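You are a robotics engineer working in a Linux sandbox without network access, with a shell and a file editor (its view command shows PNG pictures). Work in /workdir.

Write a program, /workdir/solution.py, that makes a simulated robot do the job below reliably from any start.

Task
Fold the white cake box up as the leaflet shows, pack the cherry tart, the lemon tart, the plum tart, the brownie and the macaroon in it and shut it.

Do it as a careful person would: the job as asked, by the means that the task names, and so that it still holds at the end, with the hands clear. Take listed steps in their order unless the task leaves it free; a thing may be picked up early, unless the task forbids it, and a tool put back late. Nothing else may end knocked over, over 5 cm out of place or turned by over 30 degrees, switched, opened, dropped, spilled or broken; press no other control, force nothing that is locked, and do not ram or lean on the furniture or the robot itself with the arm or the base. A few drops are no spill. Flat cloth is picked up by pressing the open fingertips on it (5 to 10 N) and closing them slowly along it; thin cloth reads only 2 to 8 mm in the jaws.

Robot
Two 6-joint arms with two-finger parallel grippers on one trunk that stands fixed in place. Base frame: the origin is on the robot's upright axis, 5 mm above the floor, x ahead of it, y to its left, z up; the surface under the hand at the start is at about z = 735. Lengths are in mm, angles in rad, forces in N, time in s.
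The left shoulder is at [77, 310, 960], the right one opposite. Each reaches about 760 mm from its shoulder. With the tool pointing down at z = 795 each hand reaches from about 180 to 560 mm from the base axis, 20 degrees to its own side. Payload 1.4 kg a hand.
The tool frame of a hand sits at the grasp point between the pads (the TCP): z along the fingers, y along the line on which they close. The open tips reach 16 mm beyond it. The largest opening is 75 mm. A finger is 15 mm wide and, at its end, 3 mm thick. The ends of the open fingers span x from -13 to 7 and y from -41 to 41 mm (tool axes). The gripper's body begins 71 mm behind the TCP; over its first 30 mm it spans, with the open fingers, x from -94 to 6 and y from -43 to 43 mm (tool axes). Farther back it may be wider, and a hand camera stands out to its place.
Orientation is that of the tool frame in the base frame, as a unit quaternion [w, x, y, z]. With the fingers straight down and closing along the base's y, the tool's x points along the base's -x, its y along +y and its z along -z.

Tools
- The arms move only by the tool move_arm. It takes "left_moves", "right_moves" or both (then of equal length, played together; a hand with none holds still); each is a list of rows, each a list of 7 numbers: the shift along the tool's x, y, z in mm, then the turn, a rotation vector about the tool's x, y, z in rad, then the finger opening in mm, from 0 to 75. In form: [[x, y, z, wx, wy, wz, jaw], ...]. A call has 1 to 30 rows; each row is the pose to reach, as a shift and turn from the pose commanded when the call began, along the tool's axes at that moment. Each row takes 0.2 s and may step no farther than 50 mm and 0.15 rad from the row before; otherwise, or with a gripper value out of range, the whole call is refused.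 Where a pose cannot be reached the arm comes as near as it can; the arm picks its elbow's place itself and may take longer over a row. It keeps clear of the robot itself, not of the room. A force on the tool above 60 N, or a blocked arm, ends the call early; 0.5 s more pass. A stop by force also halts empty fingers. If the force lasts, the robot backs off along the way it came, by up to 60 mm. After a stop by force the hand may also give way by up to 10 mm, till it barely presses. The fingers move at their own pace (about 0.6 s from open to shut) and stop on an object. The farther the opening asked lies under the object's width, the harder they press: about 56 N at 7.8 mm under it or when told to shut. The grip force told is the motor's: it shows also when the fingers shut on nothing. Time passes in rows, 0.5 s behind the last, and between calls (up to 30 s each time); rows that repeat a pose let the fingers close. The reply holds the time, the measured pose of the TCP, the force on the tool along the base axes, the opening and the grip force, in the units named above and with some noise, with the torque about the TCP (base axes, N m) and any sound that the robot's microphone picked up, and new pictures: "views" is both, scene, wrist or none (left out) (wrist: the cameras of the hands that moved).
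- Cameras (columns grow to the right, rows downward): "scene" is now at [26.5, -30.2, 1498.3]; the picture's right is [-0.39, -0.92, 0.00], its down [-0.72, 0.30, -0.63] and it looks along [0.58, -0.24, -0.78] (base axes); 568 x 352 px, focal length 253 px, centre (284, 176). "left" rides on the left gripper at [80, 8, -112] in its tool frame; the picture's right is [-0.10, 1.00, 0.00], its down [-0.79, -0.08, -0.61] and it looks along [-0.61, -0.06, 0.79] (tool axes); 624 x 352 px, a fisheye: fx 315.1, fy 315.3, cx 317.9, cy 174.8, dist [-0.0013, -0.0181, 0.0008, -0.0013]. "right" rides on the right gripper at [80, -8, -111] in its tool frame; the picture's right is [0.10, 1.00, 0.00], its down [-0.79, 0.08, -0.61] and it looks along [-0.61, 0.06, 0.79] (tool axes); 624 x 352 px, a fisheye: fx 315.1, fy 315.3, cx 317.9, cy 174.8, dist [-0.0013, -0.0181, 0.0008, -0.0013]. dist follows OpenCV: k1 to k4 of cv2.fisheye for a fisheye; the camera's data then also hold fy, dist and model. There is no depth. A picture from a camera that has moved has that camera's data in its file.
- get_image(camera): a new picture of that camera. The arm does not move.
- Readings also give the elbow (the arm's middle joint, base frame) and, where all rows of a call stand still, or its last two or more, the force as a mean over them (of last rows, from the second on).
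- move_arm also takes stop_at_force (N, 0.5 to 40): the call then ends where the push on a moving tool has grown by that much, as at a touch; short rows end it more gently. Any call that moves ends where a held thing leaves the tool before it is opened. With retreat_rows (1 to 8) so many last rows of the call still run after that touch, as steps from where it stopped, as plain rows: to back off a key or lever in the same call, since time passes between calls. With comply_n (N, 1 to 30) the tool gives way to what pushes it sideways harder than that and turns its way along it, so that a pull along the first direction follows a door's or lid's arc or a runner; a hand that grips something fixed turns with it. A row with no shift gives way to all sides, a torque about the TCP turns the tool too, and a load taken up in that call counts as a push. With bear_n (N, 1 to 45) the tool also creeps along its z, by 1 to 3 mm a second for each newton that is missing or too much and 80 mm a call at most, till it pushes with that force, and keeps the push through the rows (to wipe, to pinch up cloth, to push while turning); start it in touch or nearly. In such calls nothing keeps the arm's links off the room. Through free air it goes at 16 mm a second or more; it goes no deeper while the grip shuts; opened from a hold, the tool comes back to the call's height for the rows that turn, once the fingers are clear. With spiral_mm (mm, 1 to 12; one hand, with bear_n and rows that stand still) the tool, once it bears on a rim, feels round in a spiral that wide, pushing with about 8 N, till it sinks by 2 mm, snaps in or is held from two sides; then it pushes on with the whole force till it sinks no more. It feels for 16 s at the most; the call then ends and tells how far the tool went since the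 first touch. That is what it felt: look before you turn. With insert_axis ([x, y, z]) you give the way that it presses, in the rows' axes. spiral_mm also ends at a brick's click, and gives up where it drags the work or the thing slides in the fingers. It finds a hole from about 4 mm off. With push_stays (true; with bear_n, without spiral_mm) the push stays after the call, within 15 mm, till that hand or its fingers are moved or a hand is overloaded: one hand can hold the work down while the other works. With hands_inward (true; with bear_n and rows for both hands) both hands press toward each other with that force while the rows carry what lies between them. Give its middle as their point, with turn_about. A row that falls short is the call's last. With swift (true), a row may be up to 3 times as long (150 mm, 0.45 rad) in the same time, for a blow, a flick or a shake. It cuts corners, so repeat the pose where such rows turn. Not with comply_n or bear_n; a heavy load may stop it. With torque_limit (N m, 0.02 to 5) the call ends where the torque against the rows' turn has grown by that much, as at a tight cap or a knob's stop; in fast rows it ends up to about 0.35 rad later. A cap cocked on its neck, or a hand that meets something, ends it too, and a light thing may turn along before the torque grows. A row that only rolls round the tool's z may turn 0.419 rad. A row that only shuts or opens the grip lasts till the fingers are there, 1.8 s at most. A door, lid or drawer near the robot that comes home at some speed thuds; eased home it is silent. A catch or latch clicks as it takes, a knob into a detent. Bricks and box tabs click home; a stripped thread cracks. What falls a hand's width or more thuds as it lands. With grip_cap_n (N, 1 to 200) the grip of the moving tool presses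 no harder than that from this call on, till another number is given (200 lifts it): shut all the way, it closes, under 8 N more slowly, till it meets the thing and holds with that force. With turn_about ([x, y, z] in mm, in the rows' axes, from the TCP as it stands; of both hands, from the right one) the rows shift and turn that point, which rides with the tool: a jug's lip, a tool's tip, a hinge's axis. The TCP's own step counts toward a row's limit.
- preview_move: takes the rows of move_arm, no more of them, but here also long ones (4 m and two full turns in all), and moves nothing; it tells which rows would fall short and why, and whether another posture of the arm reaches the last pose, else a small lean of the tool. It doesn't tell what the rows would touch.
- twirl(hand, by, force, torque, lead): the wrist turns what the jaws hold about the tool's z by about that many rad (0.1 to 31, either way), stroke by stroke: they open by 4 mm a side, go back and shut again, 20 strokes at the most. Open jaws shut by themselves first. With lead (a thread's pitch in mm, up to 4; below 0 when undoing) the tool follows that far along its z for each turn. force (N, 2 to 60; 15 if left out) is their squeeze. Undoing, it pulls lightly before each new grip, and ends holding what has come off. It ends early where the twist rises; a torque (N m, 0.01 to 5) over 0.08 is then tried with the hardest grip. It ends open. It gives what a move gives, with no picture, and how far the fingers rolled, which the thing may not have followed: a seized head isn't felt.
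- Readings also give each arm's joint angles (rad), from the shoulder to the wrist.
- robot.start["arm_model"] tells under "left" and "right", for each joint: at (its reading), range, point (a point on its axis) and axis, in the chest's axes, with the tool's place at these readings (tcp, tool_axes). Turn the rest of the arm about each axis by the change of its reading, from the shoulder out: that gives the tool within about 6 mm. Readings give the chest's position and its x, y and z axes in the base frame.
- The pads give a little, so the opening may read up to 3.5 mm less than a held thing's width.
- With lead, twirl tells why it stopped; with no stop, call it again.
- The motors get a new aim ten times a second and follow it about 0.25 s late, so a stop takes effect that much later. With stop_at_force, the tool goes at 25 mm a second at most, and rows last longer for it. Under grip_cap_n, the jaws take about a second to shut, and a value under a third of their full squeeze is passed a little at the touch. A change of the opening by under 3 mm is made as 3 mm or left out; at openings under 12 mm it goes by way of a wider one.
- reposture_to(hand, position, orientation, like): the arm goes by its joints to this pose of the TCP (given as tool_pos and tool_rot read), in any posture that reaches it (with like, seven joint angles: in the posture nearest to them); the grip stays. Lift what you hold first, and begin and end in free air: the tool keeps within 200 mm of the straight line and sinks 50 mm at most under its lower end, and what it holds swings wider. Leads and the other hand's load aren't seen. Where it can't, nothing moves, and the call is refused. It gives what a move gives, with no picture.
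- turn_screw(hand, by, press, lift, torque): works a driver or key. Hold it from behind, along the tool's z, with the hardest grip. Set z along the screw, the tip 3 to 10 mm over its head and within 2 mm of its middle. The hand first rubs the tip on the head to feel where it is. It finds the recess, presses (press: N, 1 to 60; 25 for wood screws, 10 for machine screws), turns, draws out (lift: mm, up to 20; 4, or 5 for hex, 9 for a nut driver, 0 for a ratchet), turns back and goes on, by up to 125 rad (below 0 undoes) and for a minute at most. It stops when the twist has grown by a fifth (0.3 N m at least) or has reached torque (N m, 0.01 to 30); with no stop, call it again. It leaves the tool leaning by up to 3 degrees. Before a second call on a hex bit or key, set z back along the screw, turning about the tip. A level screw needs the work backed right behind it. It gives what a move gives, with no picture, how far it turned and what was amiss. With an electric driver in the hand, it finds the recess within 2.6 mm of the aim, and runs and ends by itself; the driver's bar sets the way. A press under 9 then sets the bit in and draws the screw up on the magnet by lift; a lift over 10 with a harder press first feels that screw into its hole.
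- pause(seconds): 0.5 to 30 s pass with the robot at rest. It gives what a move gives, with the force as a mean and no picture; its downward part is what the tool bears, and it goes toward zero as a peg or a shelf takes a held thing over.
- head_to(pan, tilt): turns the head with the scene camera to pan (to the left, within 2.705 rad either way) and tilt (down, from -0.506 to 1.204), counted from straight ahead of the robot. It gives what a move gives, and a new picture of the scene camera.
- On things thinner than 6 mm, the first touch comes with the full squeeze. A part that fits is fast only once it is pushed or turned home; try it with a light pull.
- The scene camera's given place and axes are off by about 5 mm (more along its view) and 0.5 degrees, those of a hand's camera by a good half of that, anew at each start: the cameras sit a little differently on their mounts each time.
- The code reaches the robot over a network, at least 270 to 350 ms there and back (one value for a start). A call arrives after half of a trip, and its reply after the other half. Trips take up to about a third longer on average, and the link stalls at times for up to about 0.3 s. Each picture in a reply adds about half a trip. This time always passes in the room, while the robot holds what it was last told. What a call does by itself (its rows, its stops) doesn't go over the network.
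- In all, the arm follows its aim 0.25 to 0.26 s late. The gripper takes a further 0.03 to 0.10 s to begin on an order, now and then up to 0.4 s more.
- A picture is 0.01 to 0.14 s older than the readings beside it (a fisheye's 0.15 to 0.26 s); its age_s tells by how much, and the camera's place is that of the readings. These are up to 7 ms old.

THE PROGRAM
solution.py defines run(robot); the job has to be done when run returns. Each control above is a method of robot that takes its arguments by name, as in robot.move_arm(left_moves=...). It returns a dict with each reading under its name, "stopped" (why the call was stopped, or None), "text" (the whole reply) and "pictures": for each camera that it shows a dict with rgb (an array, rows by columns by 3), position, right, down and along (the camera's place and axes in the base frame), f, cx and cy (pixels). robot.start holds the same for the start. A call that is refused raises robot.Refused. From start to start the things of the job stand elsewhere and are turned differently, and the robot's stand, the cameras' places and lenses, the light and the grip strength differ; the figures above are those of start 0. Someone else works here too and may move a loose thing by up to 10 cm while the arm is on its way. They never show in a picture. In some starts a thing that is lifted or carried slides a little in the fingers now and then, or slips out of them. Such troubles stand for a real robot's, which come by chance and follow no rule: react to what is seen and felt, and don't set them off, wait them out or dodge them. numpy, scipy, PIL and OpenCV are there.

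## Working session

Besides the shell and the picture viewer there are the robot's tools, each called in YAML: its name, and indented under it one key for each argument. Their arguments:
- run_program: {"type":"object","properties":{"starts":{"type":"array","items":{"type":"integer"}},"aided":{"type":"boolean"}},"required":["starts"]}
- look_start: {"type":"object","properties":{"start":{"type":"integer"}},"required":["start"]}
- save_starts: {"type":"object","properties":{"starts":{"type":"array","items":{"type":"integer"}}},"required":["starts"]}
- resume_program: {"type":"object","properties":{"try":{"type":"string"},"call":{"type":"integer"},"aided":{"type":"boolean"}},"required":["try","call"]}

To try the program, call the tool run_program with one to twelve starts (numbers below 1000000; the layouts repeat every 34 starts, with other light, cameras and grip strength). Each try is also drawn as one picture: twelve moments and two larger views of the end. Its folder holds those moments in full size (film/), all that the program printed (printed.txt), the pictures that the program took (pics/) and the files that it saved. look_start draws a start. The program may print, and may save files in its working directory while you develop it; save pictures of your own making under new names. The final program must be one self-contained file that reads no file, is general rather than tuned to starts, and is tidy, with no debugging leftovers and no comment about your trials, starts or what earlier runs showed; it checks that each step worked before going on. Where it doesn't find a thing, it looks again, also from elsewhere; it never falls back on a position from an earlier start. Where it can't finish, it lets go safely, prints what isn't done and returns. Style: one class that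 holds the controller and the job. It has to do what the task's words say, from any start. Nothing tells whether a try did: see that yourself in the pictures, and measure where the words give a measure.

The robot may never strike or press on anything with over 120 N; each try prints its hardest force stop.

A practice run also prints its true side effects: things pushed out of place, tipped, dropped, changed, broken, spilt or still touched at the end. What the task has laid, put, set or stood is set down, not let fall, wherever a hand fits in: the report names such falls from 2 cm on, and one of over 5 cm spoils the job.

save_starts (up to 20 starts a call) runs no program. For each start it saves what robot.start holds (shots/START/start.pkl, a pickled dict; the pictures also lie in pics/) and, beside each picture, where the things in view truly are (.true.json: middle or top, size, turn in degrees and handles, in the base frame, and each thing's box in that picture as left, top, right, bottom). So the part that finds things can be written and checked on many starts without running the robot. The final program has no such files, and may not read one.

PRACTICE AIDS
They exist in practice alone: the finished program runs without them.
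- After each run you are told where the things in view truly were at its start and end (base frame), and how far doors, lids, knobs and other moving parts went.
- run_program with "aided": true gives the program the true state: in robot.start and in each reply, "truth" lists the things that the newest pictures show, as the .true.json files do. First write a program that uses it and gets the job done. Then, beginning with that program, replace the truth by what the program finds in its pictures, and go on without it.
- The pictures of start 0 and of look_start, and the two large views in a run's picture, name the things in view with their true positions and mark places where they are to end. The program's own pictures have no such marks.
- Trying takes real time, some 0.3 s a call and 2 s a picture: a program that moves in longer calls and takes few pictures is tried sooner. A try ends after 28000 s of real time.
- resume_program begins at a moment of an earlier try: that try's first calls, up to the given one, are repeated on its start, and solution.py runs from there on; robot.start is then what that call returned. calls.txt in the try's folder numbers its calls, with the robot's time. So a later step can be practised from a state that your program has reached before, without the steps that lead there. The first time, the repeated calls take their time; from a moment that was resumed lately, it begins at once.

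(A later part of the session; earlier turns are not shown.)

```bash
cd /workdir && cat runs/089_start29/notes.txt
```

```text
 25 0 | M-9 w65 M-8 0.1/0 | M-4 w65 M-8 12.3/16>12.0/15 | M6 w60 M-4 13.2/9>12.3/8 skip skip skip rest 0.0
 38 -12 | M-4 w67 M-4 1.0/0 | M-6 w70 M-7 0.6/0 | M4 w60 M-2 0.1/0 skip skip skip rest 0.1
 44 12 | M-11 w69 M-6 12.0/9>11.7/9 skip skip skip skip skip rest 0.0
 44 22 skip skip skip skip skip skip rest 0.0
 57 -22 | M-7 w69 M-6 0.1/0 | M-5 w63 M-7 0.2/0 | M1 w66 M-5 5.2/1 skip skip skip rest 0.1
 57 END t 181 cpu 3
```

```bash
cd /workdir && python3 - <<'E'
p='dev/p4_fold.py'; t=open(p).read()
old=t[t.index("    def balance(self, hand, at, tilt):"):t.index("    def unbend(self, hand, at, height):")]
new='''    def catch_edge(self, hand, at, jaw, press):
        """Rolls the pressing hand till its outer fingertip bears on the table, and closes the jaws gently. Returns the tilt."""
        axis = unit(gap(at(0, 75).pose, at(10, 75).pose)[3:])
        for tilt in np.arange(-3., -8, -.9):
            self.move(**{hand: [at(tilt, 75, press=press)]}, hold=1)
            if self.reading[hand + '_moment'] @ axis > .008 * press:
                break
        self.move(**{hand: [self.goal[hand]._replace(jaw=jaw)]}, hold=6, grip=7)
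        return tilt

    def bend(self, name, stance, target, firmness=1.):
        """One stroke on a flap, which stays held. Returns the angle planned and the maker of the waypoints.

        A flat flap is lifted by friction on its edge alone, so the finger has to meet the whole of that edge.
        """
        def plan(width=67.):
            length, start, extent, height = self.profile(name)
            inset = min(48. if name == 'front' else 36., width + 1 - extent)
            path = self.stroke(length, inset, max(0., start), target + start - self.angle(name))
            at = partial(self.astride, self.crease(name), stance, inset)
            return path, at, at(0, 75, max(height + 20, 58))

        def pressing(*posture):
            firmer = (at(*posture, press=press) for press in np.arange(firmness * PRESS, PRESS, -2))
            return next((way for way in firmer if self.off_trunk(hand, way) > 2), at(*posture, press=PRESS))

        hand, flat = stance.hand, self.angle(name) < FLAT
        if np.linalg.norm(gap(self.goal[hand].pose, plan()[2].pose) * [1, 1, .3, 100, 100, 100]) > 25:
            self.hover(hand, lambda: plan()[2])
        path, at, above = plan()
        tilt = -2. * flat
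        ways = [above, at(tilt, 75, 5), at(tilt, 75, -1)._replace(speed=30), at(tilt, 75, press=PRESS)]
        ways = [way._replace(speed=way.speed or 100) for way in ways]
        if flat and name != 'front':
            self.move(**{hand: ways[:-1]})
            tilt, ways = self.catch_edge(hand, at, path[0][1] - 16, -pressing(-3, 75).push[2]), []
            path, at, _ = plan(self.reading[hand + '_gripper_width'])
        _, last_jaw, last_angle = path[-1]
        reached = last_angle - path[0][2] + self.angle(name)
        through = reached > target - 3
        for step, jaw, angle in [(tilt, *path[0][1:])] * (5 if ways else 2) + path[1:]:
            pinch = jaw - (9 + 2 * flat) * (angle < last_angle - 5 or not through)
            ways.append(pressing(step, jaw)._replace(jaw=float(np.clip(pinch, last_jaw * through, 75))))
        self.move(**{hand: ways}, speed=45, hold=8 if through else 1, grip=13 * firmness)
        return reached, at

'''
t=t.replace(old,new)
t=t.replace("self.bend(name, stance, target, FIRM + 4 * min(count, 2))","self.bend(name, stance, target, 1 + .25 * min(count, 2) * (self.angle(name) < FLAT))")
t=t.replace("press=FIRM if self.failures % 2 else PRESS),\n                    at(TILT, 18, press=PRESS),","press=PRESS), at(TILT, 18, press=PRESS),\n                   ")
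t=t.replace("alongs, (0, 12, 22, -12))","alongs, (0, 12, 22))")
open(p,'w').write(t)
p='dev/p0_head.py'; t=open(p).read()
t=t.replace("# A stroke presses this hard, or firmly (N), and rolls","# A stroke presses this hard (N) and rolls").replace("PRESS, FIRM, TILT, SET, FLEX, FLAT, STEEP = 24., 35., 32.,","PRESS, TILT, SET, FLEX, FLAT, STEEP = 24., 32.,")
open(p,'w').write(t)
p='dev/dbg.py'; t=open(p).read()
t=t.replace("    def find_fingertips(s,h,p):","""    def catch_edge(s,h,at,jaw,press):
        t=super().catch_edge(h,at,jaw,press); s.say(f"  catch t{t:.1f} P{press:.0f} w{s.reading[h+'_gripper_width']:.0f} g{s.reading[h+'_grasp_force']:.0f}"); return t
    def find_fingertips(s,h,p):""")
open(p,'w').write(t)
E
grep -n FIRM dev/p*.py; grep -n "def flap_stance" -A12 dev/p4_fold.py
cat > dev/e_x.py <<'E'
def exp(s):
    s.survey(); st=s.steps()
    for i in (0,1,6,9,10,11):
        if not s.attempt([st[i]]): break
    s.let_go()
E
dev/mk.sh dev/e_x.py
```

```text
78:    def flap_stance(self, name):
79-        frame, points = self.crease(name), self.obstacles(box=False)
80-
81-        def room(stance):
82-            at = partial(self.astride, frame, stance, 36)
83-            ways = [self.astride(frame, stance, 22, -4, 75, press=PRESS), at(TILT, 18, press=PRESS),
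84-                    at(TILT, 60, press=PRESS), at(0, 75, 75)]
85-            return self.room(stance.hand, ways, points)
86-
87-        alongs = {'side': (0, -25, 25, -50, 50), 'wing': (0, -25, 25), 'flap': (0, -25, 25)}.get(name[:4], (0,))
88-        return self.roomiest(self.stances(('right', 'left'), alongs, (0, 12, 22)), room)
89-
90-    def side_stance(self, pick):
```

```bash
cd /workdir && dev/mk.sh && W=250 dev/fk.sh 29 27
```

```text
== 29:  27 FAIL the right arm cannot reach a pose ['<lambda>:1891', 'fold_flap:1163', 'bend:1997', 'bend:1138', 'catch_edge:1999', 'catch_edge:1107', 'move:438', 'aims:423']; 37 FAIL the right arm cannot reach a pose ['<lambda>:1891', 'fold_flap:1163', 'ben
== 27:  42 SLIDE [489.3 1.1 217.9] -> [445. -50. 177.]; 64 SLIDE [445. -50. 177.] -> [ 445. -125. 193.];127 SLIDE [ 445. -125. 193.] -> [430. -50. 185.];161 SLIDE [430. -50. 185.] -> [ 460. -100. 201.];178 SLIDE [ 460. -100. 201.] -> [430. -50. 185.];239 EN
```

```bash
cd /workdir && sed -i 's/np.arange(-3., -8, -.9)/np.arange(-3., -7, -.9)/; s/self.astride(frame, stance, 22, -4, 75, press=PRESS)/self.astride(frame, stance, 24, -6, 75, press=PRESS)/' dev/p4_fold.py && dev/mk.sh && W=300 dev/fk.sh 29 23
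```

```text
== 29:  17 SLIDE [ 477.4 -215.2 169.4] -> [ 415. -175. 193.];159 SLIDE [ 415. -175. 193.] -> [415. -75. 185.];220 END t 798 cpu 41;
== 23:  18 SLIDE [ 482.3 -277. 166. ] -> [ 430. -200. 177.]; 69 SLIDE [ 430. -200. 177.] -> [ 460. -300. 201.];106 SLIDE [ 460. -300. 201.] -> [ 475. -200. 177.];138 SLIDE [ 475. -200. 177.] -> [ 430. -125. 177.];168 SLIDE [ 430. -125. 177.] -> [ 445. -150. 201.];185 SLIDE [ 445. -150. 201.] -> [ 445. -125
```

run_program:
  starts: [19,23,29,31]
  aided: true

```text
start 19: the program ran to its end; ended at 1311 s after 277 calls; force stops 1, the hardest at 60 N; side effects: none; picture: runs/090_start19/film.png
truly, at the start (base frame, mm): white cake box middle [480.0, -255.0, 745.0], turned 159.0 degrees; cherry tart middle [415.0, 105.0, 767.0], turned -130.0 degrees; white cake box inside top [479.0, -257.0, 747.0], turned 159.0 degrees; lemon tart middle [467.0, 166.0, 767.0], turned -93.0 degrees; plum tart middle [520.0, 226.0, 767.0], turned -56.0 degrees; brownie middle [495.0, 84.0, 768.0], turned -122.0 degrees; macaroon middle [554.0, 152.0, 768.0], turned -130.0 degrees; white cake box right front ear middle [410.0, -111.0, 745.0], turned to 0.0 degrees (shut 90.0, open 0.0); white cake box right side middle [371.0, -213.0, 745.0], turned to 0.0 degrees (shut 90.0, open 0.0); cooling board middle [496.0, 142.0, 750.0], turned -40.0 degrees; white cake box right back ear middle [332.0, -312.0, 745.0], turned to 0.0 degrees (shut 90.0, open 0.0); white cake box front wall middle [519.0, -155.0, 745.0], turned to -0.0 degrees (shut 90.0, open 0.0); white cake box wall top middle [528.0, -133.0, 745.0], turned to -0.0 degrees (shut 90.0, open 0.0); white cake box inner wall middle [536.0, -111.0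, 745.0], turned to 0.0 degrees (shut 90.0, open 0.0); white cake box back wall middle [441.0, -355.0, 745.0], turned to -0.0 degrees (shut 90.0, open 0.0); white cake box right lid wing middle [303.0, -414.0, 745.0], turned to 0.0 degrees (shut 90.0, open 0.0)
truly, at the end (base frame, mm): white cake box middle [394.0, -213.0, 745.0], turned 179.0 degrees; cherry tart middle [446.0, -178.0, 758.0], turned -100.0 degrees; white cake box inside top [394.0, -214.0, 747.0], turned 179.0 degrees; lemon tart middle [447.0, -251.0, 758.0], turned -138.0 degrees; plum tart middle [520.0, 226.0, 767.0], turned -56.0 degrees; brownie middle [496.0, 85.0, 768.0], turned -123.0 degrees; macaroon middle [554.0, 152.0, 768.0], turned -130.0 degrees; white cake box lid flap middle [390.0, -473.0, 868.0], turned to 60.9 degrees (shut 90.0, open 0.0); white cake box right lid wing middle [298.0, -397.0, 824.0], turned to 83.2 degrees (shut 90.0, open 0.0); white cake box lid middle [391.0, -404.0, 809.0], turned to -0.3 degrees (shut 90.0, open 0.0); white cake box left lid wing middle [484.0, -400.0, 824.0], turned to 86.5 degrees (shut 90.0, open 0.0); white cake box right back ear middle [319.0, -295.0, 766.0], turned to 88.6 degrees (shut 90.0, open 0.0); white cake box back wall middle [393.0, -317.0, 756.0], turned to 31.5 degrees (shut 90.0, open 0.0); white cake box right side middle [297.0, -211.0, 766.0], turned to 88.6 degrees (shut 90.0, open 0.0); white cake box left back ear middle [467.0, -297.0, 766.0], turned to 88.6 degrees (shut 90.0, open 0.0); white cake box left side middle [491.0, -214.0, 766.0], turned to 88.5 degrees (shut 90.0, open 0.0)
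truly, parts that move: white cake box right front ear turns from 90 (shut) to 0 (open) degrees: 0 at the start, -14 to 136.7 on the way, 89.5 at the end; white cake box right side turns from 90 (shut) to 0 (open) degrees: 0 at the start, 0 to 141 on the way, 88.6 at the end; white cake box right back ear turns from 90 (shut) to 0 (open) degrees: 0 at the start, -14 to 172 on the way, 88.6 at the end; white cake box front wall turns from 90 (shut) to 0 (open) degrees: -0 at the start, -0.2 to 90.9 on the way, 89.3 at the end; white cake box wall top turns from 90 (shut) to 0 (open) degrees: -0 at the start, -0.1 to 120.2 on the way, 81.4 at the end; white cake box inner wall turns from 90 (shut) to 0 (open) degrees: 0 at the start, -1.2 to 108.4 on the way, 97.5 at the end; white cake box back wall turns from 90 (shut) to 0 (open) degrees: -0 at the start, -1.2 to 80.5 on the way, 31.5 at the end; white cake box right lid wing turns from 90 (shut) to 0 (open) degrees: 0 at the start, 0 to 149.2 on the way, 83.2 at the end
Not done: pack the plum tart, pack the brownie, pack the macaroon, shut the lid.

start 23: the program ran to its end; ended at 840 s after 177 calls; force stops 0; side effects: none; picture: runs/090_start23/film.png
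truly, at the start (base frame, mm): white cake box middle [480.0, -284.0, 743.0], turned 166.0 degrees; cherry tart middle [494.0, 191.0, 764.0], turned 84.0 degrees; white cake box inside top [480.0, -286.0, 744.0], turned 166.0 degrees; lemon tart middle [485.0, 111.0, 764.0], turned 121.0 degrees; plum tart middle [476.0, 32.0, 764.0], turned 158.0 degrees; brownie middle [416.0, 164.0, 765.0], turned 92.0 degrees; macaroon middle [406.0, 74.0, 766.0], turned 84.0 degrees; white cake box right front ear middle [394.0, -149.0, 743.0], turned to 0.0 degrees (shut 90.0, open 0.0); white cake box right side middle [367.0, -255.0, 743.0], turned to 0.0 degrees (shut 90.0, open 0.0); white cake box wall top middle [513.0, -157.0, 743.0], turned to -0.0 degrees (shut 90.0, open 0.0); white cake box inner wall middle [519.0, -134.0, 743.0], turned to 0.0 degrees (shut 90.0, open 0.0); white cake box front wall middle [507.0, -180.0, 743.0], turned to -0.0 degrees (shut 90.0, open 0.0); cooling board middle [448.0, 115.0, 747.0], turned 174.0 degrees; white cake box right back ear middle [340.0, -358.0, 743.0], turned to 0.0 degrees (shut 90.0, open 0.0); white cake box back wall middle [453.0, -388.0, 743.0], turned to -0.0 degrees (shut 90.0, open 0.0); white cake box left front ear middle [621.0, -208.0, 743.0], turned to 0.0 degrees (shut 90.0, open 0.0)
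truly, at the end (base frame, mm): white cake box middle [427.0, -253.0, 743.0], turned -168.0 degrees; cherry tart middle [494.0, 191.0, 764.0], turned 84.0 degrees; white cake box inside top [428.0, -254.0, 744.0], turned -168.0 degrees; lemon tart middle [485.0, 111.0, 764.0], turned 121.0 degrees; plum tart middle [476.0, 32.0, 764.0], turned 158.0 degrees; brownie middle [416.0, 164.0, 765.0], turned 92.0 degrees; macaroon middle [406.0, 74.0, 766.0], turned 84.0 degrees; white cake box right lid wing middle [367.0, -483.0, 743.0], turned to 0.0 degrees (shut 90.0, open 0.0); white cake box right back ear middle [369.0, -351.0, 768.0], turned to 88.9 degrees (shut 90.0, open 0.0); white cake box right side middle [329.0, -274.0, 763.0], turned to 78.0 degrees (shut 90.0, open 0.0); white cake box lid middle [472.0, -457.0, 743.0], turned to 0.1 degrees (shut 90.0, open 0.0); white cake box back wall middle [450.0, -358.0, 743.0], turned to 0.0 degrees (shut 90.0, open 0.0); white cake box lid flap middle [492.0, -553.0, 743.0], turned to 0.0 degrees (shut 90.0, open 0.0); white cake box right front ear middle [334.0, -183.0, 768.0], turned to 79.1 degrees (shut 90.0, open 0.0); white cake box left back ear middle [520.0, -318.0, 766.0], turned to 88.9 degrees (shut 90.0, open 0.0); white cake box left lid wing middle [577.0, -437.0, 743.0], turned to 0.1 degrees (shut 90.0, open 0.0)
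truly, parts that move: white cake box right front ear turns from 90 (shut) to 0 (open) degrees: 0 at the start, -15 to 147.1 on the way, 79.1 at the end; white cake box right side turns from 90 (shut) to 0 (open) degrees: 0 at the start, 0 to 141.5 on the way, 78 at the end; white cake box wall top turns from 90 (shut) to 0 (open) degrees: -0 at the start, -0.1 to 83.7 on the way, 12.8 at the end; white cake box inner wall turns from 90 (shut) to 0 (open) degrees: 0 at the start, 0 to 15.6 on the way, 1 at the end; white cake box front wall turns from 90 (shut) to 0 (open) degrees: -0 at the start, -0.9 to 0.1 on the way, -0.4 at the end; white cake box right back ear turns from 90 (shut) to 0 (open) degrees: 0 at the start, -15 to 172 on the way, 88.9 at the end; white cake box back wall turns from 90 (shut) to 0 (open) degrees: -0 at the start, -0.2 to 0.4 on the way, 0 at the end; white cake box left front ear turns from 90 (shut) to 0 (open) degrees: 0 at the start, -13 to 149.8 on the way, 81.8 at the end
Not done: fold the front wall up, roll the inner wall over and lock its tabs, fold the right wing in, fold the left wing in, fold the flap in, fold the back wall up, bring the box to where it can be shut, pack the cherry tart, pack the lemon tart, pack the plum tart, pack the brownie, pack the macaroon, shut the lid.

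start 29: the program ran to its end; ended at 960 s after 239 calls; force stops 0; side effects: none; picture: runs/090_start29/film.png
truly, at the start (base frame, mm): white cake box middle [478.0, -219.0, 743.0], turned 169.0 degrees; cherry tart middle [523.0, 82.0, 765.0], turned -128.0 degrees; white cake box inside top [478.0, -220.0, 745.0], turned 169.0 degrees; lemon tart middle [573.0, 145.0, 765.0], turned -91.0 degrees; plum tart middle [623.0, 207.0, 765.0], turned -54.0 degrees; brownie middle [604.0, 63.0, 766.0], turned -120.0 degrees; macaroon middle [660.0, 134.0, 766.0], turned -128.0 degrees; white cake box right front ear middle [383.0, -90.0, 743.0], turned to 0.0 degrees (shut 90.0, open 0.0); white cake box right side middle [363.0, -197.0, 743.0], turned to 0.0 degrees (shut 90.0, open 0.0); white cake box right back ear middle [344.0, -302.0, 743.0], turned to 0.0 degrees (shut 90.0, open 0.0); white cake box front wall middle [498.0, -113.0, 743.0], turned to -0.0 degrees (shut 90.0, open 0.0); white cake box wall top middle [502.0, -90.0, 743.0], turned to -0.0 degrees (shut 90.0, open 0.0); white cake box inner wall middle [507.0, -67.0, 743.0], turned to 0.0 degrees (shut 90.0, open 0.0); white cake box back wall middle [458.0, -324.0, 743.0], turned to -0.0 degrees (shut 90.0, open 0.0); white cake box right lid wing middle [333.0, -407.0, 743.0], turned to 0.0 degrees (shut 90.0, open 0.0); white cake box left front ear middle [613.0, -133.0, 743.0], turned to 0.0 degrees (shut 90.0, open 0.0)
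truly, at the end (base frame, mm): white cake box middle [422.0, -99.0, 743.0], turned -176.0 degrees; cherry tart middle [523.0, 82.0, 765.0], turned -128.0 degrees; white cake box inside top [422.0, -100.0, 745.0], turned -176.0 degrees; lemon tart middle [573.0, 145.0, 765.0], turned -91.0 degrees; plum tart middle [623.0, 207.0, 765.0], turned -54.0 degrees; brownie middle [604.0, 63.0, 766.0], turned -120.0 degrees; macaroon middle [660.0, 134.0, 766.0], turned -128.0 degrees; white cake box right lid wing middle [331.0, -318.0, 743.0], turned to 0.2 degrees (shut 90.0, open 0.0); white cake box lid flap middle [445.0, -405.0, 743.0], turned to 0.1 degrees (shut 90.0, open 0.0); white cake box lid middle [438.0, -307.0, 743.0], turned to 0.0 degrees (shut 90.0, open 0.0); white cake box right back ear middle [355.0, -188.0, 764.0], turned to 87.5 degrees (shut 90.0, open 0.0); white cake box back wall middle [430.0, -206.0, 743.0], turned to -0.0 degrees (shut 90.0, open 0.0); white cake box left lid wing middle [545.0, -302.0, 743.0], turned to 0.1 degrees (shut 90.0, open 0.0); white cake box right side middle [325.0, -106.0, 764.0], turned to 88.8 degrees (shut 90.0, open 0.0)
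truly, parts that move: white cake box right front ear turns from 90 (shut) to 0 (open) degrees: 0 at the start, -13.2 to 147.1 on the way, 89.5 at the end; white cake box right side turns from 90 (shut) to 0 (open) degrees: 0 at the start, 0 to 140.4 on the way, 88.8 at the end; white cake box right back ear turns from 90 (shut) to 0 (open) degrees: 0 at the start, -13.2 to 172 on the way, 87.5 at the end; white cake box front wall turns from 90 (shut) to 0 (open) degrees: -0 at the start, -0.1 to 89.9 on the way, 89.3 at the end; white cake box wall top turns from 90 (shut) to 0 (open) degrees: -0 at the start, -0.1 to 126.4 on the way, 80.8 at the end; white cake box inner wall turns from 90 (shut) to 0 (open) degrees: 0 at the start, -0.1 to 109.1 on the way, 98 at the end; white cake box back wall turns from 90 (shut) to 0 (open) degrees: -0 at the start, -1.4 to 0.4 on the way, -0 at the end; white cake box right lid wing turns from 90 (shut) to 0 (open) degrees: 0 at the start, 0 to 1 on the way, 0.2 at the end
Not done: fold the right wing in, fold the left wing in, fold the flap in, fold the back wall up, bring the box to where it can be shut, pack the cherry tart, pack the lemon tart, pack the plum tart, pack the brownie, pack the macaroon, shut the lid.

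start 31: the program ran to its end; ended at 1270 s after 367 calls; force stops 0; side effects: none; picture: runs/090_start31/film.png
truly, at the start (base frame, mm): white cake box middle [410.0, -6.0, 733.0], turned -164.0 degrees; cherry tart middle [317.0, 404.0, 754.0], turned 107.0 degrees; white cake box inside top [411.0, -7.0, 734.0], turned -164.0 degrees; lemon tart middle [339.0, 327.0, 754.0], turned 144.0 degrees; plum tart middle [361.0, 250.0, 754.0], turned -179.0 degrees; brownie middle [255.0, 349.0, 755.0], turned 115.0 degrees; macaroon middle [280.0, 262.0, 756.0], turned 107.0 degrees; white cake box right front ear middle [268.0, 67.0, 733.0], turned to 0.0 degrees (shut 90.0, open 0.0); white cake box right side middle [297.0, -38.0, 733.0], turned to 0.0 degrees (shut 90.0, open 0.0); white cake box front wall middle [381.0, 97.0, 733.0], turned to -0.0 degrees (shut 90.0, open 0.0); white cake box wall top middle [374.0, 120.0, 733.0], turned to -0.0 degrees (shut 90.0, open 0.0); white cake box inner wall middle [368.0, 143.0, 733.0], turned to 0.0 degrees (shut 90.0, open 0.0); white cake box right back ear middle [327.0, -140.0, 733.0], turned to 0.0 degrees (shut 90.0, open 0.0); cooling board middle [304.0, 316.0, 737.0], turned -163.0 degrees; white cake box back wall middle [440.0, -109.0, 733.0], turned to -0.0 degrees (shut 90.0, open 0.0); white cake box left front ear middle [493.0, 131.0, 733.0], turned to 0.0 degrees (shut 90.0, open 0.0)
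truly, at the end (base frame, mm): white cake box middle [538.0, 14.0, 733.0], turned 155.0 degrees; cherry tart middle [317.0, 404.0, 754.0], turned 107.0 degrees; white cake box inside top [537.0, 12.0, 734.0], turned 155.0 degrees; lemon tart middle [339.0, 327.0, 754.0], turned 144.0 degrees; plum tart middle [361.0, 250.0, 754.0], turned -179.0 degrees; brownie middle [255.0, 349.0, 755.0], turned 115.0 degrees; macaroon middle [280.0, 262.0, 756.0], turned 107.0 degrees; cooling board middle [304.0, 316.0, 737.0], turned -163.0 degrees; white cake box lid flap middle [411.0, -265.0, 733.0], turned to 0.2 degrees (shut 90.0, open 0.0)
truly, parts that move: white cake box right front ear turns from 90 (shut) to 0 (open) degrees: 0 at the start, -25.5 to 148 on the way, 89.5 at the end; white cake box right side turns from 90 (shut) to 0 (open) degrees: 0 at the start, 0 to 147.2 on the way, 89.4 at the end; white cake box front wall turns from 90 (shut) to 0 (open) degrees: -0 at the start, -0.1 to 89.9 on the way, 89.3 at the end; white cake box wall top turns from 90 (shut) to 0 (open) degrees: -0 at the start, -0 to 122.2 on the way, 80.8 at the end; white cake box inner wall turns from 90 (shut) to 0 (open) degrees: 0 at the start, 0 to 108.1 on the way, 98.1 at the end; white cake box right back ear turns from 90 (shut) to 0 (open) degrees: 0 at the start, -25.8 to 167.1 on the way, 87.9 at the end; white cake box back wall turns from 90 (shut) to 0 (open) degrees: -0 at the start, -1 to 0.1 on the way, -0 at the end; white cake box left front ear turns from 90 (shut) to 0 (open) degrees: 0 at the start, -11.7 to 149.6 on the way, 89.5 at the end
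The right hand could not be parked: a move ended early (out of reach).
The right hand could not be parked: a move ended early (out of reach).
Not done: fold the left wing in, fold the flap in, fold the back wall up, bring the box to where it can be shut, pack the cherry tart, pack the lemon tart, pack the plum tart, pack the brownie, pack the macaroon, shut the lid.
```

```bash
cd /workdir && N=9 W=150 dev/sm.sh 090; cat > dev/fl.py <<'E'
"""fl.py RUN: flap steps, compact"""
import sys,glob,re
for d in sorted(glob.glob('/workdir/runs/'+sys.argv[1].replace('_','_start')+'*')):
    print(d[-3:]); out=''
    for l in open(d+'/notes.txt'):
        m=re.match(r' *(\d+) [A-Z]{3,} .*?(\S+) room',l)
        if m or 'END' in l:
            if '>' in out: print(out[:230])
            out=m and f' {m[1]} {m[2]}'; name=None
        m=re.search(r'catch t(\S+) P(\d+) w(\d+) g(\d+)',l)
        if m: out+=f' ({m[1]} P{m[2]} w{m[3]} g{m[4]})'.replace(' P24','')
        m=re.search(r'bend (\w+) plan',l)
        if m:
            if not name: out=m[1]+out
            name=m[1]
        m=out and name and re.search('see.* '+name+r'=(-?\d+)',l)
        if m: out+='>'+m[1]
E
python3 dev/fl.py 090
```

```text
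== 090_start19: slides 4
119 !! stopped in row 15 (left hand): the force on the tool passed its limit at 60 roll_down
119 FAIL a move ended early (stopped in row 15 (left hand): the force on the tool passed its limit at 60 N (the reading ['double_wall:1355', 'roll_dow
141 FAIL the tabs did not click home ['double_wall:1358']
145 !! heard: click, click look_again
146 FAIL there is no clear way for the right hand ['make_room:2003', 'make_room:1566', 'drag:2007', 'drag:1526', 'hover:1043', 'travel:596', 'route:59
235 FAIL the plum tart keeps moving ['pack:1754', 'take:1739']
248 FAIL the plum tart is not where it was ['pack:1754', 'take:1738', 'find_near:2019', 'find_near:1658']
265 FAIL the plum tart is not where it was ['pack:1754', 'take:1738', 'find_near:2019', 'find_near:1658']
275 FAIL the plum tart is not where it was ['pack:1754', 'take:1738', 'find_near:2019', 'find_near:1658']
Not done: pack the plum tart, pack the brownie, pack the macaroon, shut the lid.
== 090_start23: slides 3
 25 FAIL a flap springs back too far ['<lambda>:1891', 'fold_flap:1168']
 40 FAIL the jaws did not close on the wall ['make_room:2003', 'make_room:1568', 'slide:2005', 'slide:1487']
137 FAIL a flap springs back too far ['fold_flap:1168']
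154 FAIL a flap springs back too far ['fold_flap:1168']
167 FAIL a flap springs back too far ['fold_flap:1168']
176 FAIL a flap springs back too far ['fold_flap:1168']
177 END t 839 cpu 111
Not done: fold the front wall up, roll the inner wall over and lock its tabs, fold the right wing in
== 090_start29: slides 4
 29 FAIL a flap springs back too far ['<lambda>:1891', 'fold_flap:1168']
154 !! heard: click, click squeeze_home
173 FAIL a flap springs back too far ['fold_flap:1168']
191 FAIL a flap springs back too far ['fold_flap:1168']
213 FAIL a flap springs back too far ['fold_flap:1168']
238 FAIL a flap springs back too far ['fold_flap:1168']
239 END t 959 cpu 105
Not done: fold the right wing in, fold the left wing in, fold the flap in, fold the back wall up, br
== 090_start31: slides 3
 29 FAIL a flap springs back too far ['<lambda>:1891', 'fold_flap:1168']
 52 !! stopped in row 19 (left hand): the arm was blocked (hand on something outsi bend
 52 FAIL a move ended early (stopped in row 19 (left hand): the arm was blocked (hand on something outside); the comman ['<lambda>:1891', 'fold_flap:1
175 !! heard: click, click squeeze_home
197 FAIL a flap springs back too far ['fold_flap:1168']
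232 FAIL a flap springs back too far ['fold_flap:1168']
295 FAIL a flap springs back too far ['fold_flap:1168']
315 !! stopped in row 12 (right hand): the arm was blocked (hand on something outs bend
315 FAIL a move ended early (stopped in row 12 (right hand): the arm was blocked (hand on something outside); the comma ['fold_flap:1163', 'bend:1997'
Not done: fold the left wing in, fold the flap in, fold the back wall up, bring the box to where it 
t19
sideR 8 r+1/0/0) (-3.9 w66 g5)>25>41>77
sideL 21 r-1/50/22) (-3.0 w69 g4)>6 (-3.9 P30 w68 g6)>27>32>75>78
top 86 r+1/0/0 (-4.8 w68 g4)>12>19>26>32>42>66
front 105 r+1/0/0>13>26
front 113 l+1/-45/24)>97>55
front 126 l+1/45/12)>100>78>38>8
wingR 156 r-1/-25/0 (-3.0 w67 g7)>16>40>94
wingL 168 r+1/0/0 (-3.0 w62 g5)>29>87
flap 177 r-1/0/0 (-5.7 w67 g6)>37>61
t23
sideR 7 r+1/25/22) (-3.0 w70 g6)>-1 (-3.0 P30 w70 g10)>-0 (-3.9 P34 w70 g8)>0>2
sideR 27 r+1/-25/22) (-3.0 w67 g5)>22>37>78>78
sideL 47 r-1/0/0) (-3.0 w65 g5)>0 (-3.0 P30 w70 g6)>9>30>76>82
top 108 r+1/0/0 (-4.8 w73 g8)>14>23>29>88
front 122 r+1/0/0>10>12>11>11>11>10>10>10
front 139 r+1/0/12>10>10>10>10>10>10>10>5
front 157 r+1/0/22>5>5>5>4>8
front 169 r+1/0/22>4>4>3
t29
sideR 8 r-1/0/0) (-3.9 w63 g23)>-0 (-3.9 P30 w64 g6)>-0 (-3.9 P30 w66 g5)>-0>1
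sideR 32 r+1/-25/0) (-3.9 w66 g8)>3 (-3.9 P30 w65 g7)>25>45>77>81
sideL 53 r-1/50/12) (-3.0 w65 g8)>4 (-3.0 P30 w67 g6)>6 (-3.0 P36 w68 g7)>31>78
top 118 r+1/0/0 (-4.8 w65 g6)>11>17>26>39>70
front 135 r+1/0/0>19>37
front 143 l+1/-45/24)>79>90
wingR 155 r+1/25/0 (-3.0 w67 g5)>-0 (-3.0 P30 w69 g4)>-0 (-3.0 P32 w69 g4)>-0>-0
wingR 175 r+1/25/0 (-3.0 w67 g10)>1 (-3.0 P30 w67 g4)>0 (-3.0 P30 w68 g5)>1>-0
wingR 196 r-1/25/22 (-3.0 w65 g11)>1 (-3.0 P30 w67 g4)>1 (-3.0 P30 w66 g7)>1>-1
wingR 220 r+1/0/22 (-3.0 w67 g7)>1 (-3.9 P30 w63 g7)>-0 (-3.9 P32 w66 g6)>0
t31
sideL 7 l+1/0/22) (-3.9 w66 g4)>1 (-4.8 P30 w63 g16)>1 (-5.7 P36 w70 g5)>1>-1
sideL 31 l+1/-50/12) (-3.9 w63 g9)>4 (-3.9 P30 w68 g5)>5 (-5.7 P36 w63 g13)>26
sideL 58 l+1/-25/22)>47>78
sideR 73 r+1/25/12) (-3.9 w65 g8)>1 (-3.9 P30 w67 g5)>25>48>81
top 130 r+1/0/12 (-3.9 w67 g4)>1 (-4.8 P30 w68 g11)>13>21>28>36>70
front 153 r+1/0/0>16>24>38
front 160 l+1/45/0)>78>90
wingR 176 r-1/-25/22 (-3.9 w67 g7)>1 (-3.0 P30 w71 g9)>1 (-4.8 P36 w66 g21)>2>-0
wingR 210 r+1/25/12 (-3.9 w68 g10)>-1 (-4.8 P30 w69 g5)>-0 (-4.8 P36 w72 g4)>2>2
wingR 234 r+1/25/12 (-3.9 w69 g6)>2 (-4.8 P30 w68 g11)>47>89
wingL 252 r-1/0/0 (-3.0 w67 g4)>7 (-3.9 P30 w68 g5)>4 (-3.9 P36 w69 g5)>5 (-3.9 P36 w68 g6)>5 (-4.8 P36 w69 g4)>5 (-3.9 P36 w66 g8)>7 (-3.9 P36 w70 g5)>7>2
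wingL 297 r-1/25/12 (-3.9 w69 g6)>3 (-3.9 P30 w67 g7)>3 (-3.9 P36 w72 g5)>0
wingL 320 r-1/0/22 (-3.0 w66 g6)>0 (-4.8 P30 w70 g5)>2 (-4.8 P36 w70 g8)>2>1
wingL 344 r-1/25/22 (-3.0 w72 g5)>3 (-3.9 P30 w69 g8)>3 (-3.9 P36 w68 g6)
```

```bash
cd /workdir && dev/nt.sh 090_29 8 42 | cut -c1-100; python3 - <<'E'
import sys; sys.path.insert(0,'/workdir/dev')
from logs import *
L=load('090_start29')
for k,r,e in L[12:16]:
    print(e['n'],e['tag'],[round(m[6]) for m in e['args']['right_moves']],e['args'].get('grip_cap_n'),r['right_ft_force'],r['right_moment'],r['right_gripper_width'],r['right_grasp_force'])
print(L[14][1]['text'][:200]); print([l for l in L[15][1]['text'].split('\n') if not l.startswith(('left','right','chest','head'))])
E
python3 -c "import mujoco" 
```

```text
 8 FOLD ONE SIDE UP (sideR r-1/0/0) room 22 cpu 0
 15 catch t-3.9 P24 w63 g23
 16 bend sideR plan 55 jaw 46 w 46 g 0.1
 17 see 0.95 sideR=-0 moved [-6.2 0.6 0.3] 
 21 catch t-3.9 P30 w64 g6
 22 bend sideR plan 56 jaw 47 w 45 g 0.1
 23 see 0.97 sideR=-0 moved [-5.3 0.4 0.2] 
 27 catch t-3.9 P30 w66 g5
 28 bend sideR plan 57 jaw 47 w 48 g 0.2
 29 see 0.95 sideR=-0 moved [-4.1 -0.3 0.1] 
 29 FAIL a flap springs back too far ['<lambda>:1891', 'fold_flap:1168']
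 32 see 0.96 sideR=1 sideL=1 
 32 FOLD ONE SIDE UP (sideR r+1/-25/0) room 21 cpu 0
 37 catch t-3.9 P24 w66 g8
 38 bend sideR plan 57 jaw 47 w 46 g 0.0
 39 see 0.96 sideR=3 moved [-5.4 1.1 0.1] 
12 fold_flap/bend/bend [75, 75, 75, 75, 75, 75] None [0.3, -0.6, 1.5] [0.0, 0.05, 0.01] 75.0 0.0
13 bend/catch_edge/catch_edge [75, 75, 75, 75] None [5.8, 1.6, 21.1] [-0.03, 0.01, 0.12] 74.8 0.1
14 bend/catch_edge/catch_edge [75, 75] None [9.2, 1.3, 22.8] [0.1, 0.66, 0.06] 74.4 0.1
15 bend/catch_edge/catch_edge [52, 52, 52, 52, 52, 52, 52] 7 [1.9, 0.2, 25.2] [-0.04, -1.01, -0.11] 63.4 22.6
t: 62.0
left_tool_pos: [247.0, 480.4, 1002.7]
left_tool_rot: [-0.001, 0.004, 1.0, -0.008]
left_ft_force: [2.0, -0.1, 0.9]
left_moment: [0.06, 0.01, 0.04]
left_gripper_width: 75.0
left_grasp_force: 0.1
['t: 64.3']
```

```bash
cd /workdir && python3 dev/tr.py 090 'LEFT WING' wingL | sed 's/\[[^]]*\] //g'; python3 dev/tr.py 090 'SIDE UP' sideR sideL | sed 's/\[[^]]*\] //g' | cut -c1-120; python3 dev/tr.py 090 'CREASE' top inner | cut -c1-250
```

```text
19 r+1/0/0 174:28(29) 177:86(87)
31 r-1/0/0 258:0(7) 264:0(4) 270:0(5) 276:0(5) 283:1(5) 289:0(7) 295:1(7) 297:-(2)
31 r-1/25/12 304:2(3) 310:1(3) 320:-(0)
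31 r-1/0/22 327:0(0) 334:0(2) 341:0(2) 344:-(1)
31 r-1/25/22 350:1(3) 356:1(3) [1 g0]
19 r+1/0/0) 16:26/0(25/-0) 18:40/0(41/0) 21:77/0(77/0)
19 r-1/50/22) 27:77/5(76/6) 33:77/26(76/27) 35:77/32(76/32) 38:77/77(76/75) 41:77/81(76/78)
23 r+1/25/22) 14:0/0(-1/0) 19:0/0(-0/0) 25:1/0(0/0) 27:1/0(2/-1)
23 r+1/-25/22) 33:25/-(22/-0) 35:38/-(37/-0) 38:78/-(78/-0)
23 r-1/0/0) 53:78/0(76/0) 58:78/11(75/9) 60:78/30(75/30) 63:78/76(74/76) 66:78/82(74/82)
29 r-1/0/0) 17:0/0(-0/0) 23:0/0(-0/0) 29:0/0(-0/0) 32:0/0(1/1)
29 r+1/-25/0) 39:3/-(3/1) 45:26/-(25/1) 47:46/-(45/1) 50:78/-(77/1) 53:82/-(81/0)
29 r-1/50/12) 59:-/3(82/4) 64:-/6(81/6) 69:-/31(82/31) 72:-/78(82/78)
31 l+1/0/22) 14:0/0(0/1) 21:0/0(0/1) 29:0/0(0/1) 31:0/0(1/-1)
31 l+1/-50/12) 39:0/3(-0/4) 45:0/4(-0/5) 58:0/24(0/26)
31 l+1/-25/22) 61:0/46(0/47) 64:0/78(0/78)
31 r+1/25/12) 80:2/78(1/78) 86:26/78(25/78) 88:49/78(48/78) 91:81/78(81/78)
19 r+1/0/0 [37/14 g11] 94:14/-1(12/0) [49/14 g12] 96:21/-1(19/0) [59/12 g11] 98:27/-0(26/0) [68/9 g8] 100:32/0(32/0) [86/12 g1] 102:42/1(42/0) [120/8 g0] [120/7 g0] 105:66/1(66/0)
23 r+1/0/0 [38/16 g13] 116:14/0(14/0) [52/15 g12] 118:23/2(23/0) [65/15 g10] 120:29/3(29/0) [84/15 g0] 122:40/4(88/0)
29 r+1/0/0 [32/14 g6] 126:12/0(11/0) [45/14 g7] 128:19/1(17/0) [57/13 g7] 130:26/2(26/0) [82/14 g0] 132:39/3(39/0) [126/9 g0] [126/9 g0] 135:69/3(70/0)
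31 r+1/0/12 [0/-0 g0] 137:0/-0(1/0) [36/14 g8] 144:13/0(13/0) [47/13 g7] 146:21/1(21/0) [58/13 g6] 148:27/1(28/0) [81/14 g0] 150:34/2(36/0) [122/9 g0] [122/9 g0] 153:68/3(70/0)
```

```bash
cd /workdir && dev/nt.sh 090_31 252 258 | cut -c1-80; cat > dev/e_x.py <<'E'
def exp(s):
    name='wingL'; h='right'; st=Stance(h,-1,0,0)
    for lab,P,tilt,cap,fin in (('now',24,-3.5,13,0),('free',24,-3.5,200,0),('in',24,-3.5,13,-6),('firm',35,-3,22,0),('free35',35,-3.5,200,0),('out',24,-5.5,200,0)):
        s.loosen(wingL=(0,.1)); fr=s.crease(name)
        def at(t,jaw,z=0,P=0,f=0): return s.fingertip(fr,st,(-38,CARD+z),t,75,(f,-P),-40)._replace(jaw=jaw)
        M=lambda r:int((inverse(fr)[:3,:3]@r[h+'_moment']*10).round()[0])
        r=s.move(right=[at(0,75,10),at(tilt,75,5),at(tilt,75,-1)._replace(speed=30),at(tilt,75,0,P)],hold=1); out=[f'M{M(r)}']
        r=s.move(right=[at(tilt,52,0,P)],hold=6,grip=7,views='wrist'); w=r[h+'_gripper_width']; out+=[f"w{w} g{r[h+'_grasp_force']} M{M(r)} #{s.ncall}"]
        for k,t in enumerate(np.arange(-2.5,9,1.3)):
            r=s.move(right=[at(t,w-12 if cap<100 else w-4-3.1*(k//2),0,P,fin)],hold=0,views='wrist',grip=cap,speed=45)
            out.append(f"{s.truth[name]['now']:.1f}/{r[h+'_grasp_force']:.0f}/{r[h+'_gripper_width']:.0f}")
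            if r[h+'_grasp_force']<1 or s.truth[name]['now']>11.5: break
        s.say(lab,*out)
        s.see(s.move(right=[at(t,75,0,P)]*3+[at(0,75,0,8),at(0,75,3),at(0,75,60)],hold=2,grip=200,views='both'))
E
dev/mk.sh dev/e_x.py runs/090_start31 253; grep -E '^25[0-8] ' runs/090_start31/calls.txt | tr '\n' ';'
```

```text
252 see 0.78 wingR=89 
252 FOLD THE LEFT WING IN r-1/0/0 room 30 cpu 0
256 catch t-3.0 P24 w67 g4
257 bend wingL plan 76 jaw 43 w 42 g 0.0
258 see 0.80 wingL=7 ERR wingL 7/0
250 947.5 s move_arm;251 949.4 s move_arm;252 952.9 s move_arm;253 958.3 s move_arm;254 960.6 s move_arm;255 962.2 s move_arm;256 964.4 s move_arm;257 967.6 s move_arm;258 971.0 s move_arm;
```

resume_program:
  try: "090_start31"
  call: 253
  aided: true

```text
start 31: the program ran to its end; ended at 1053 s after 49 calls; force stops 0; side effects: none; picture: runs/091_start31/film.png
truly, at the start (base frame, mm): white cake box middle [410.0, -6.0, 733.0], turned -164.0 degrees; cherry tart middle [317.0, 404.0, 754.0], turned 107.0 degrees; white cake box inside top [411.0, -7.0, 734.0], turned -164.0 degrees; lemon tart middle [339.0, 327.0, 754.0], turned 144.0 degrees; plum tart middle [361.0, 250.0, 754.0], turned -179.0 degrees; brownie middle [255.0, 349.0, 755.0], turned 115.0 degrees; macaroon middle [280.0, 262.0, 756.0], turned 107.0 degrees; white cake box right front ear middle [268.0, 67.0, 733.0], turned to 0.0 degrees (shut 90.0, open 0.0); white cake box right side middle [297.0, -38.0, 733.0], turned to 0.0 degrees (shut 90.0, open 0.0); white cake box front wall middle [381.0, 97.0, 733.0], turned to -0.0 degrees (shut 90.0, open 0.0); white cake box wall top middle [374.0, 120.0, 733.0], turned to -0.0 degrees (shut 90.0, open 0.0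); white cake box inner wall middle [368.0, 143.0, 733.0], turned to 0.0 degrees (shut 90.0, open 0.0); white cake box right back ear middle [327.0, -140.0, 733.0], turned to 0.0 degrees (shut 90.0, open 0.0); cooling board middle [304.0, 316.0, 737.0], turned -163.0 degrees; white cake box back wall middle [440.0, -109.0, 733.0], turned to -0.0 degrees (shut 90.0, open 0.0); white cake box left front ear middle [493.0, 131.0, 733.0], turned to 0.0 degrees (shut 90.0, open 0.0)
truly, at the end (base frame, mm): white cake box middle [521.0, 34.0, 733.0], turned 151.0 degrees; cherry tart middle [317.0, 404.0, 754.0], turned 107.0 degrees; white cake box inside top [520.0, 33.0, 734.0], turned 151.0 degrees; lemon tart middle [339.0, 327.0, 754.0], turned 144.0 degrees; plum tart middle [361.0, 250.0, 754.0], turned -179.0 degrees; brownie middle [255.0, 349.0, 755.0], turned 115.0 degrees; macaroon middle [280.0, 262.0, 756.0], turned 107.0 degrees; white cake box left lid wing middle [510.0, -203.0, 733.0], turned to 0.5 degrees (shut 90.0, open 0.0); white cake box lid middle [418.0, -148.0, 733.0], turned to 0.0 degrees (shut 90.0, open 0.0); white cake box left back ear middle [543.0, -75.0, 754.0], turned to 87.5 degrees (shut 90.0, open 0.0); white cake box lid flap middle [370.0, -233.0, 733.0], turned to 0.2 degrees (shut 90.0, open 0.0); white cake box back wall middle [468.0, -59.0, 733.0], turned to -0.0 degrees (shut 90.0, open 0.0); white cake box right lid wing middle [336.0, -105.0, 748.0], turned to 90.0 degrees (shut 90.0, open 0.0); white cake box right back ear middle [415.0, -3.0, 753.0], turned to 87.9 degrees (shut 90.0, open 0.0); white cake box left side middle [605.0, -13.0, 753.0], turned to 88.4 degrees (shut 90.0, open 0.0); white cake box right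 side middle [436.0, 82.0, 753.0], turned to 89.4 degrees (shut 90.0, open 0.0)
truly, parts that move: white cake box right front ear turns from 90 (shut) to 0 (open) degrees: 0 at the start, -25.5 to 148 on the way, 89.5 at the end; white cake box right side turns from 90 (shut) to 0 (open) degrees: 0 at the start, 0 to 147.2 on the way, 89.4 at the end; white cake box front wall turns from 90 (shut) to 0 (open) degrees: -0 at the start, -0.1 to 89.9 on the way, 89.3 at the end; white cake box wall top turns from 90 (shut) to 0 (open) degrees: -0 at the start, -0 to 122.2 on the way, 80.7 at the end; white cake box inner wall turns from 90 (shut) to 0 (open) degrees: 0 at the start, 0 to 108.1 on the way, 98.2 at the end; white cake box right back ear turns from 90 (shut) to 0 (open) degrees: 0 at the start, -25.8 to 167.1 on the way, 87.9 at the end; white cake box back wall turns from 90 (shut) to 0 (open) degrees: -0 at the start, -1 to 0.1 on the way, -0 at the end; white cake box left front ear turns from 90 (shut) to 0 (open) degrees: 0 at the start, -11.7 to 149.6 on the way, 89.5 at the end
```

```bash
cd /workdir && cut -c1-200 runs/091_start31/notes.txt | grep -v ' see '
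```

```text
261 now M-2 w68.3 g6.3 M-2 #255 0.2/8/66 1.8/8/66 5.0/16/66 7.3/16/66 0.7/2/59 0.7/1/56
267 free M1 w68.2 g6.0 M-3 #264 0.7/2/65 0.7/2/65 0.1/1/61
276 in M3 w64.7 g9.8 M-4 #270 0.9/10/65 2.4/9/65 5.6/8/64 7.5/7/64 10.5/16/64 0.1/0/61
285 firm M-6 w72.2 g6.9 M-2 #279 0.4/22/64 3.6/22/64 5.4/21/64 8.9/20/64 10.9/20/64 0.2/0/61
293 free35 M-6 w68.4 g5.1 M0 #288 0.2/11/66 2.6/11/66 6.7/22/66 8.7/21/65 11.8/19/59
301 out M12 w61.7 g4.4 M4 #296 2.7/22/61 4.2/22/61 7.4/14/54 9.6/13/54 0.5/0/51
302 END t 1052 cpu 3
```

```bash
cd /workdir && cut -c1-200 dev/exp_lift.py | head -30; echo ......; cut -c1-200 dev/exp_lift2.py | head -30; ls dev/old; ls runs | head -14 | tr '\n' ' '
```

```text
def earways(s,name,st,end,tilt=0):
    su,sv=np.sign(PANELS[name][1]); side=PANELS[name][0]
    def at(inset,dv,out,z=12): return s.astride(s.crease(side,-su*sv*(83.2+dv)),st,inset,tilt,float(inset+out),z)
    P=np.array([(-16,36,28),(2,36,10),(20,30,10),(33,5,9),(28,-18,4),(end-1.5,-28,1.5)])
    fine=lambda P:np.linspace(P[:-1],P[1:],4,axis=1)[:,1:].reshape(-1,3)
    return at(*P[0],60),[at(*P[0])]+[at(*p) for p in fine(P)],[at(*p) for p in fine(np.array([P[-1],(30,-24,1),(52,-20,1)]))]+[at(52,-20,10),at(52,-20,10,60)]
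def exp(s):
    Dev.quiet=True; sync(s); h='right'; go=partial(goh,s,h)
    for name,f in(('bearR',1),('bearL',-1)):
        st=Stance(h,f,0,20-10*f); above,sweep,away=earways(s,name,st,8); print(name,s.room(h,[above]+sweep[::4]+away[-1:],np.zeros((0,3))))
        r=s.travel(h,above.pose,above.jaw,hold=2,views='wrist'); sync(s,r); above,sweep,away=earways(s,name,st,8)
        go('half',*sweep[:10]); go('pinch',*sweep[10:],grip=10,hold=5); print('   w',s.reading['right_gripper_width'],s.tangles()); go('away',*away,grip=200); print('  ',s.tangles())
    sync(s)
    p=partial(wingway,s,'wingR',1,35,a=86)
    s.travel(h,p(0,30,45).pose,30)
    go('pinch',p(0,30),p(0,0),hold=4,grip=40)
    for a,b in((0,15),(15,30),(30,65)): go('lift',*[p(b,0) for b in np.linspace(a,b,7)])
    print('clear',s.clearance(h,s.goal[h],np.zeros((0,3))))
    go('lower',*[p(b,0) for b in np.linspace(65,30,5)])
    go('open',p(30,24),p(30,24),p(30,24,50),grip=200,hold=2)
    sync(s); print('released',s.ncall)
    if FAKE(s): s.loosen(back=(18,1),lid=(0,1))
    st=Stance(h,-1,0,20); q=partial(pushway,s,st); b,l=s.angle('back'),s.angle('lid')
    for t in(-50,-60,-70): print(t,[round(s.ease(h,q(b,l,d,t))) for b,l,d in((10,0,190),(10,0,150),(45,30,150),(70,10,20),(90,0,-8))])
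    s.travel(h,q(b,l,190,-60,off=28).pose,0)
    go('under',q(b,l,148,-60,off=18),q(b,l,148,-60))
    go('arc',*[q(*x,148,-60) for x in np.linspace([b,l],[50,22],6)])
    go('slide',*[q(*x,-60) for x in np.linspace([50,22,148],[68,8,10],6)])
    go('push',*[q(*x,-60) for x in np.linspace([68,8,10],[90,5,-6],6)],q(90,5,-6,-60,f=4))
    go('back',q(50,5,10,-60),q(40,5,120,-60,off=15))
......
def earways(s,name,st,end,tilt=0):
    su,sv=np.sign(PANELS[name][1]); side=PANELS[name][0]
    def at(inset,dv,out,z=12): return s.astride(s.crease(side,-su*sv*(83.2+dv)),st,inset,tilt,float(inset+out),z)
    P=np.array([(-16,36,28),(2,36,10),(20,30,10),(33,5,9),(28,-18,4),(end-1.5,-28,1.5)])
    fine=lambda P:np.linspace(P[:-1],P[1:],4,axis=1)[:,1:].reshape(-1,3)
    return at(*P[0],60),[at(*P[0])]+[at(*p) for p in fine(P)],[at(*p) for p in fine(np.array([P[-1],(30,-24,1),(52,-20,1)]))]+[at(52,-20,10),at(52,-20,10,60)]
def exp(s):
    Dev.quiet=True; sync(s); h='right'; go=partial(goh,s,h)
    p=partial(wingway,s,'wingR',1,35,a=86)
    go('lift',*[p(b,0) for b in np.linspace(30,58,7)])
    print('clear',s.clearance(h,s.goal[h],np.zeros((0,3))))
    go('lower',*[p(b,0) for b in np.linspace(58,30,5)])
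    go('open',p(30,24),p(30,24),p(30,24,50),grip=200,hold=2)
    sync(s); print('released',s.ncall)
    if FAKE(s): s.loosen(back=(18,1),lid=(0,1))
    st=Stance(h,-1,0,20); q=partial(pushway,s,st); b,l=s.angle('back'),s.angle('lid')
    for t in(-50,-60,-70): print(t,[round(s.ease(h,q(b,l,d,t))) for b,l,d in((10,0,190),(10,0,150),(45,30,150),(70,10,20),(90,0,-8))])
    s.travel(h,q(b,l,190,-60,off=28).pose,0)
    go('under',q(b,l,148,-60,off=18),q(b,l,148,-60))
    go('arc',*[q(*x,148,-60) for x in np.linspace([b,l],[50,22],6)])
    go('slide',*[q(*x,-60) for x in np.linspace([50,22,148],[68,8,10],6)])
    go('push',*[q(*x,-60) for x in np.linspace([68,8,10],[90,5,-6],6)],q(90,5,-6,-60,f=4))
    go('back',q(50,5,10,-60),q(40,5,120,-60,off=15))
dbg.py
p0_head.py
p1_arm.py
p2_see.py
p3_fold.py
003_start2 004_start2 005_start2 006_start2 007_start2 008_start20 009_start20 010_start20 011_start20 012_start20 013_start20 014_start20 015_start20 016_start20 
```

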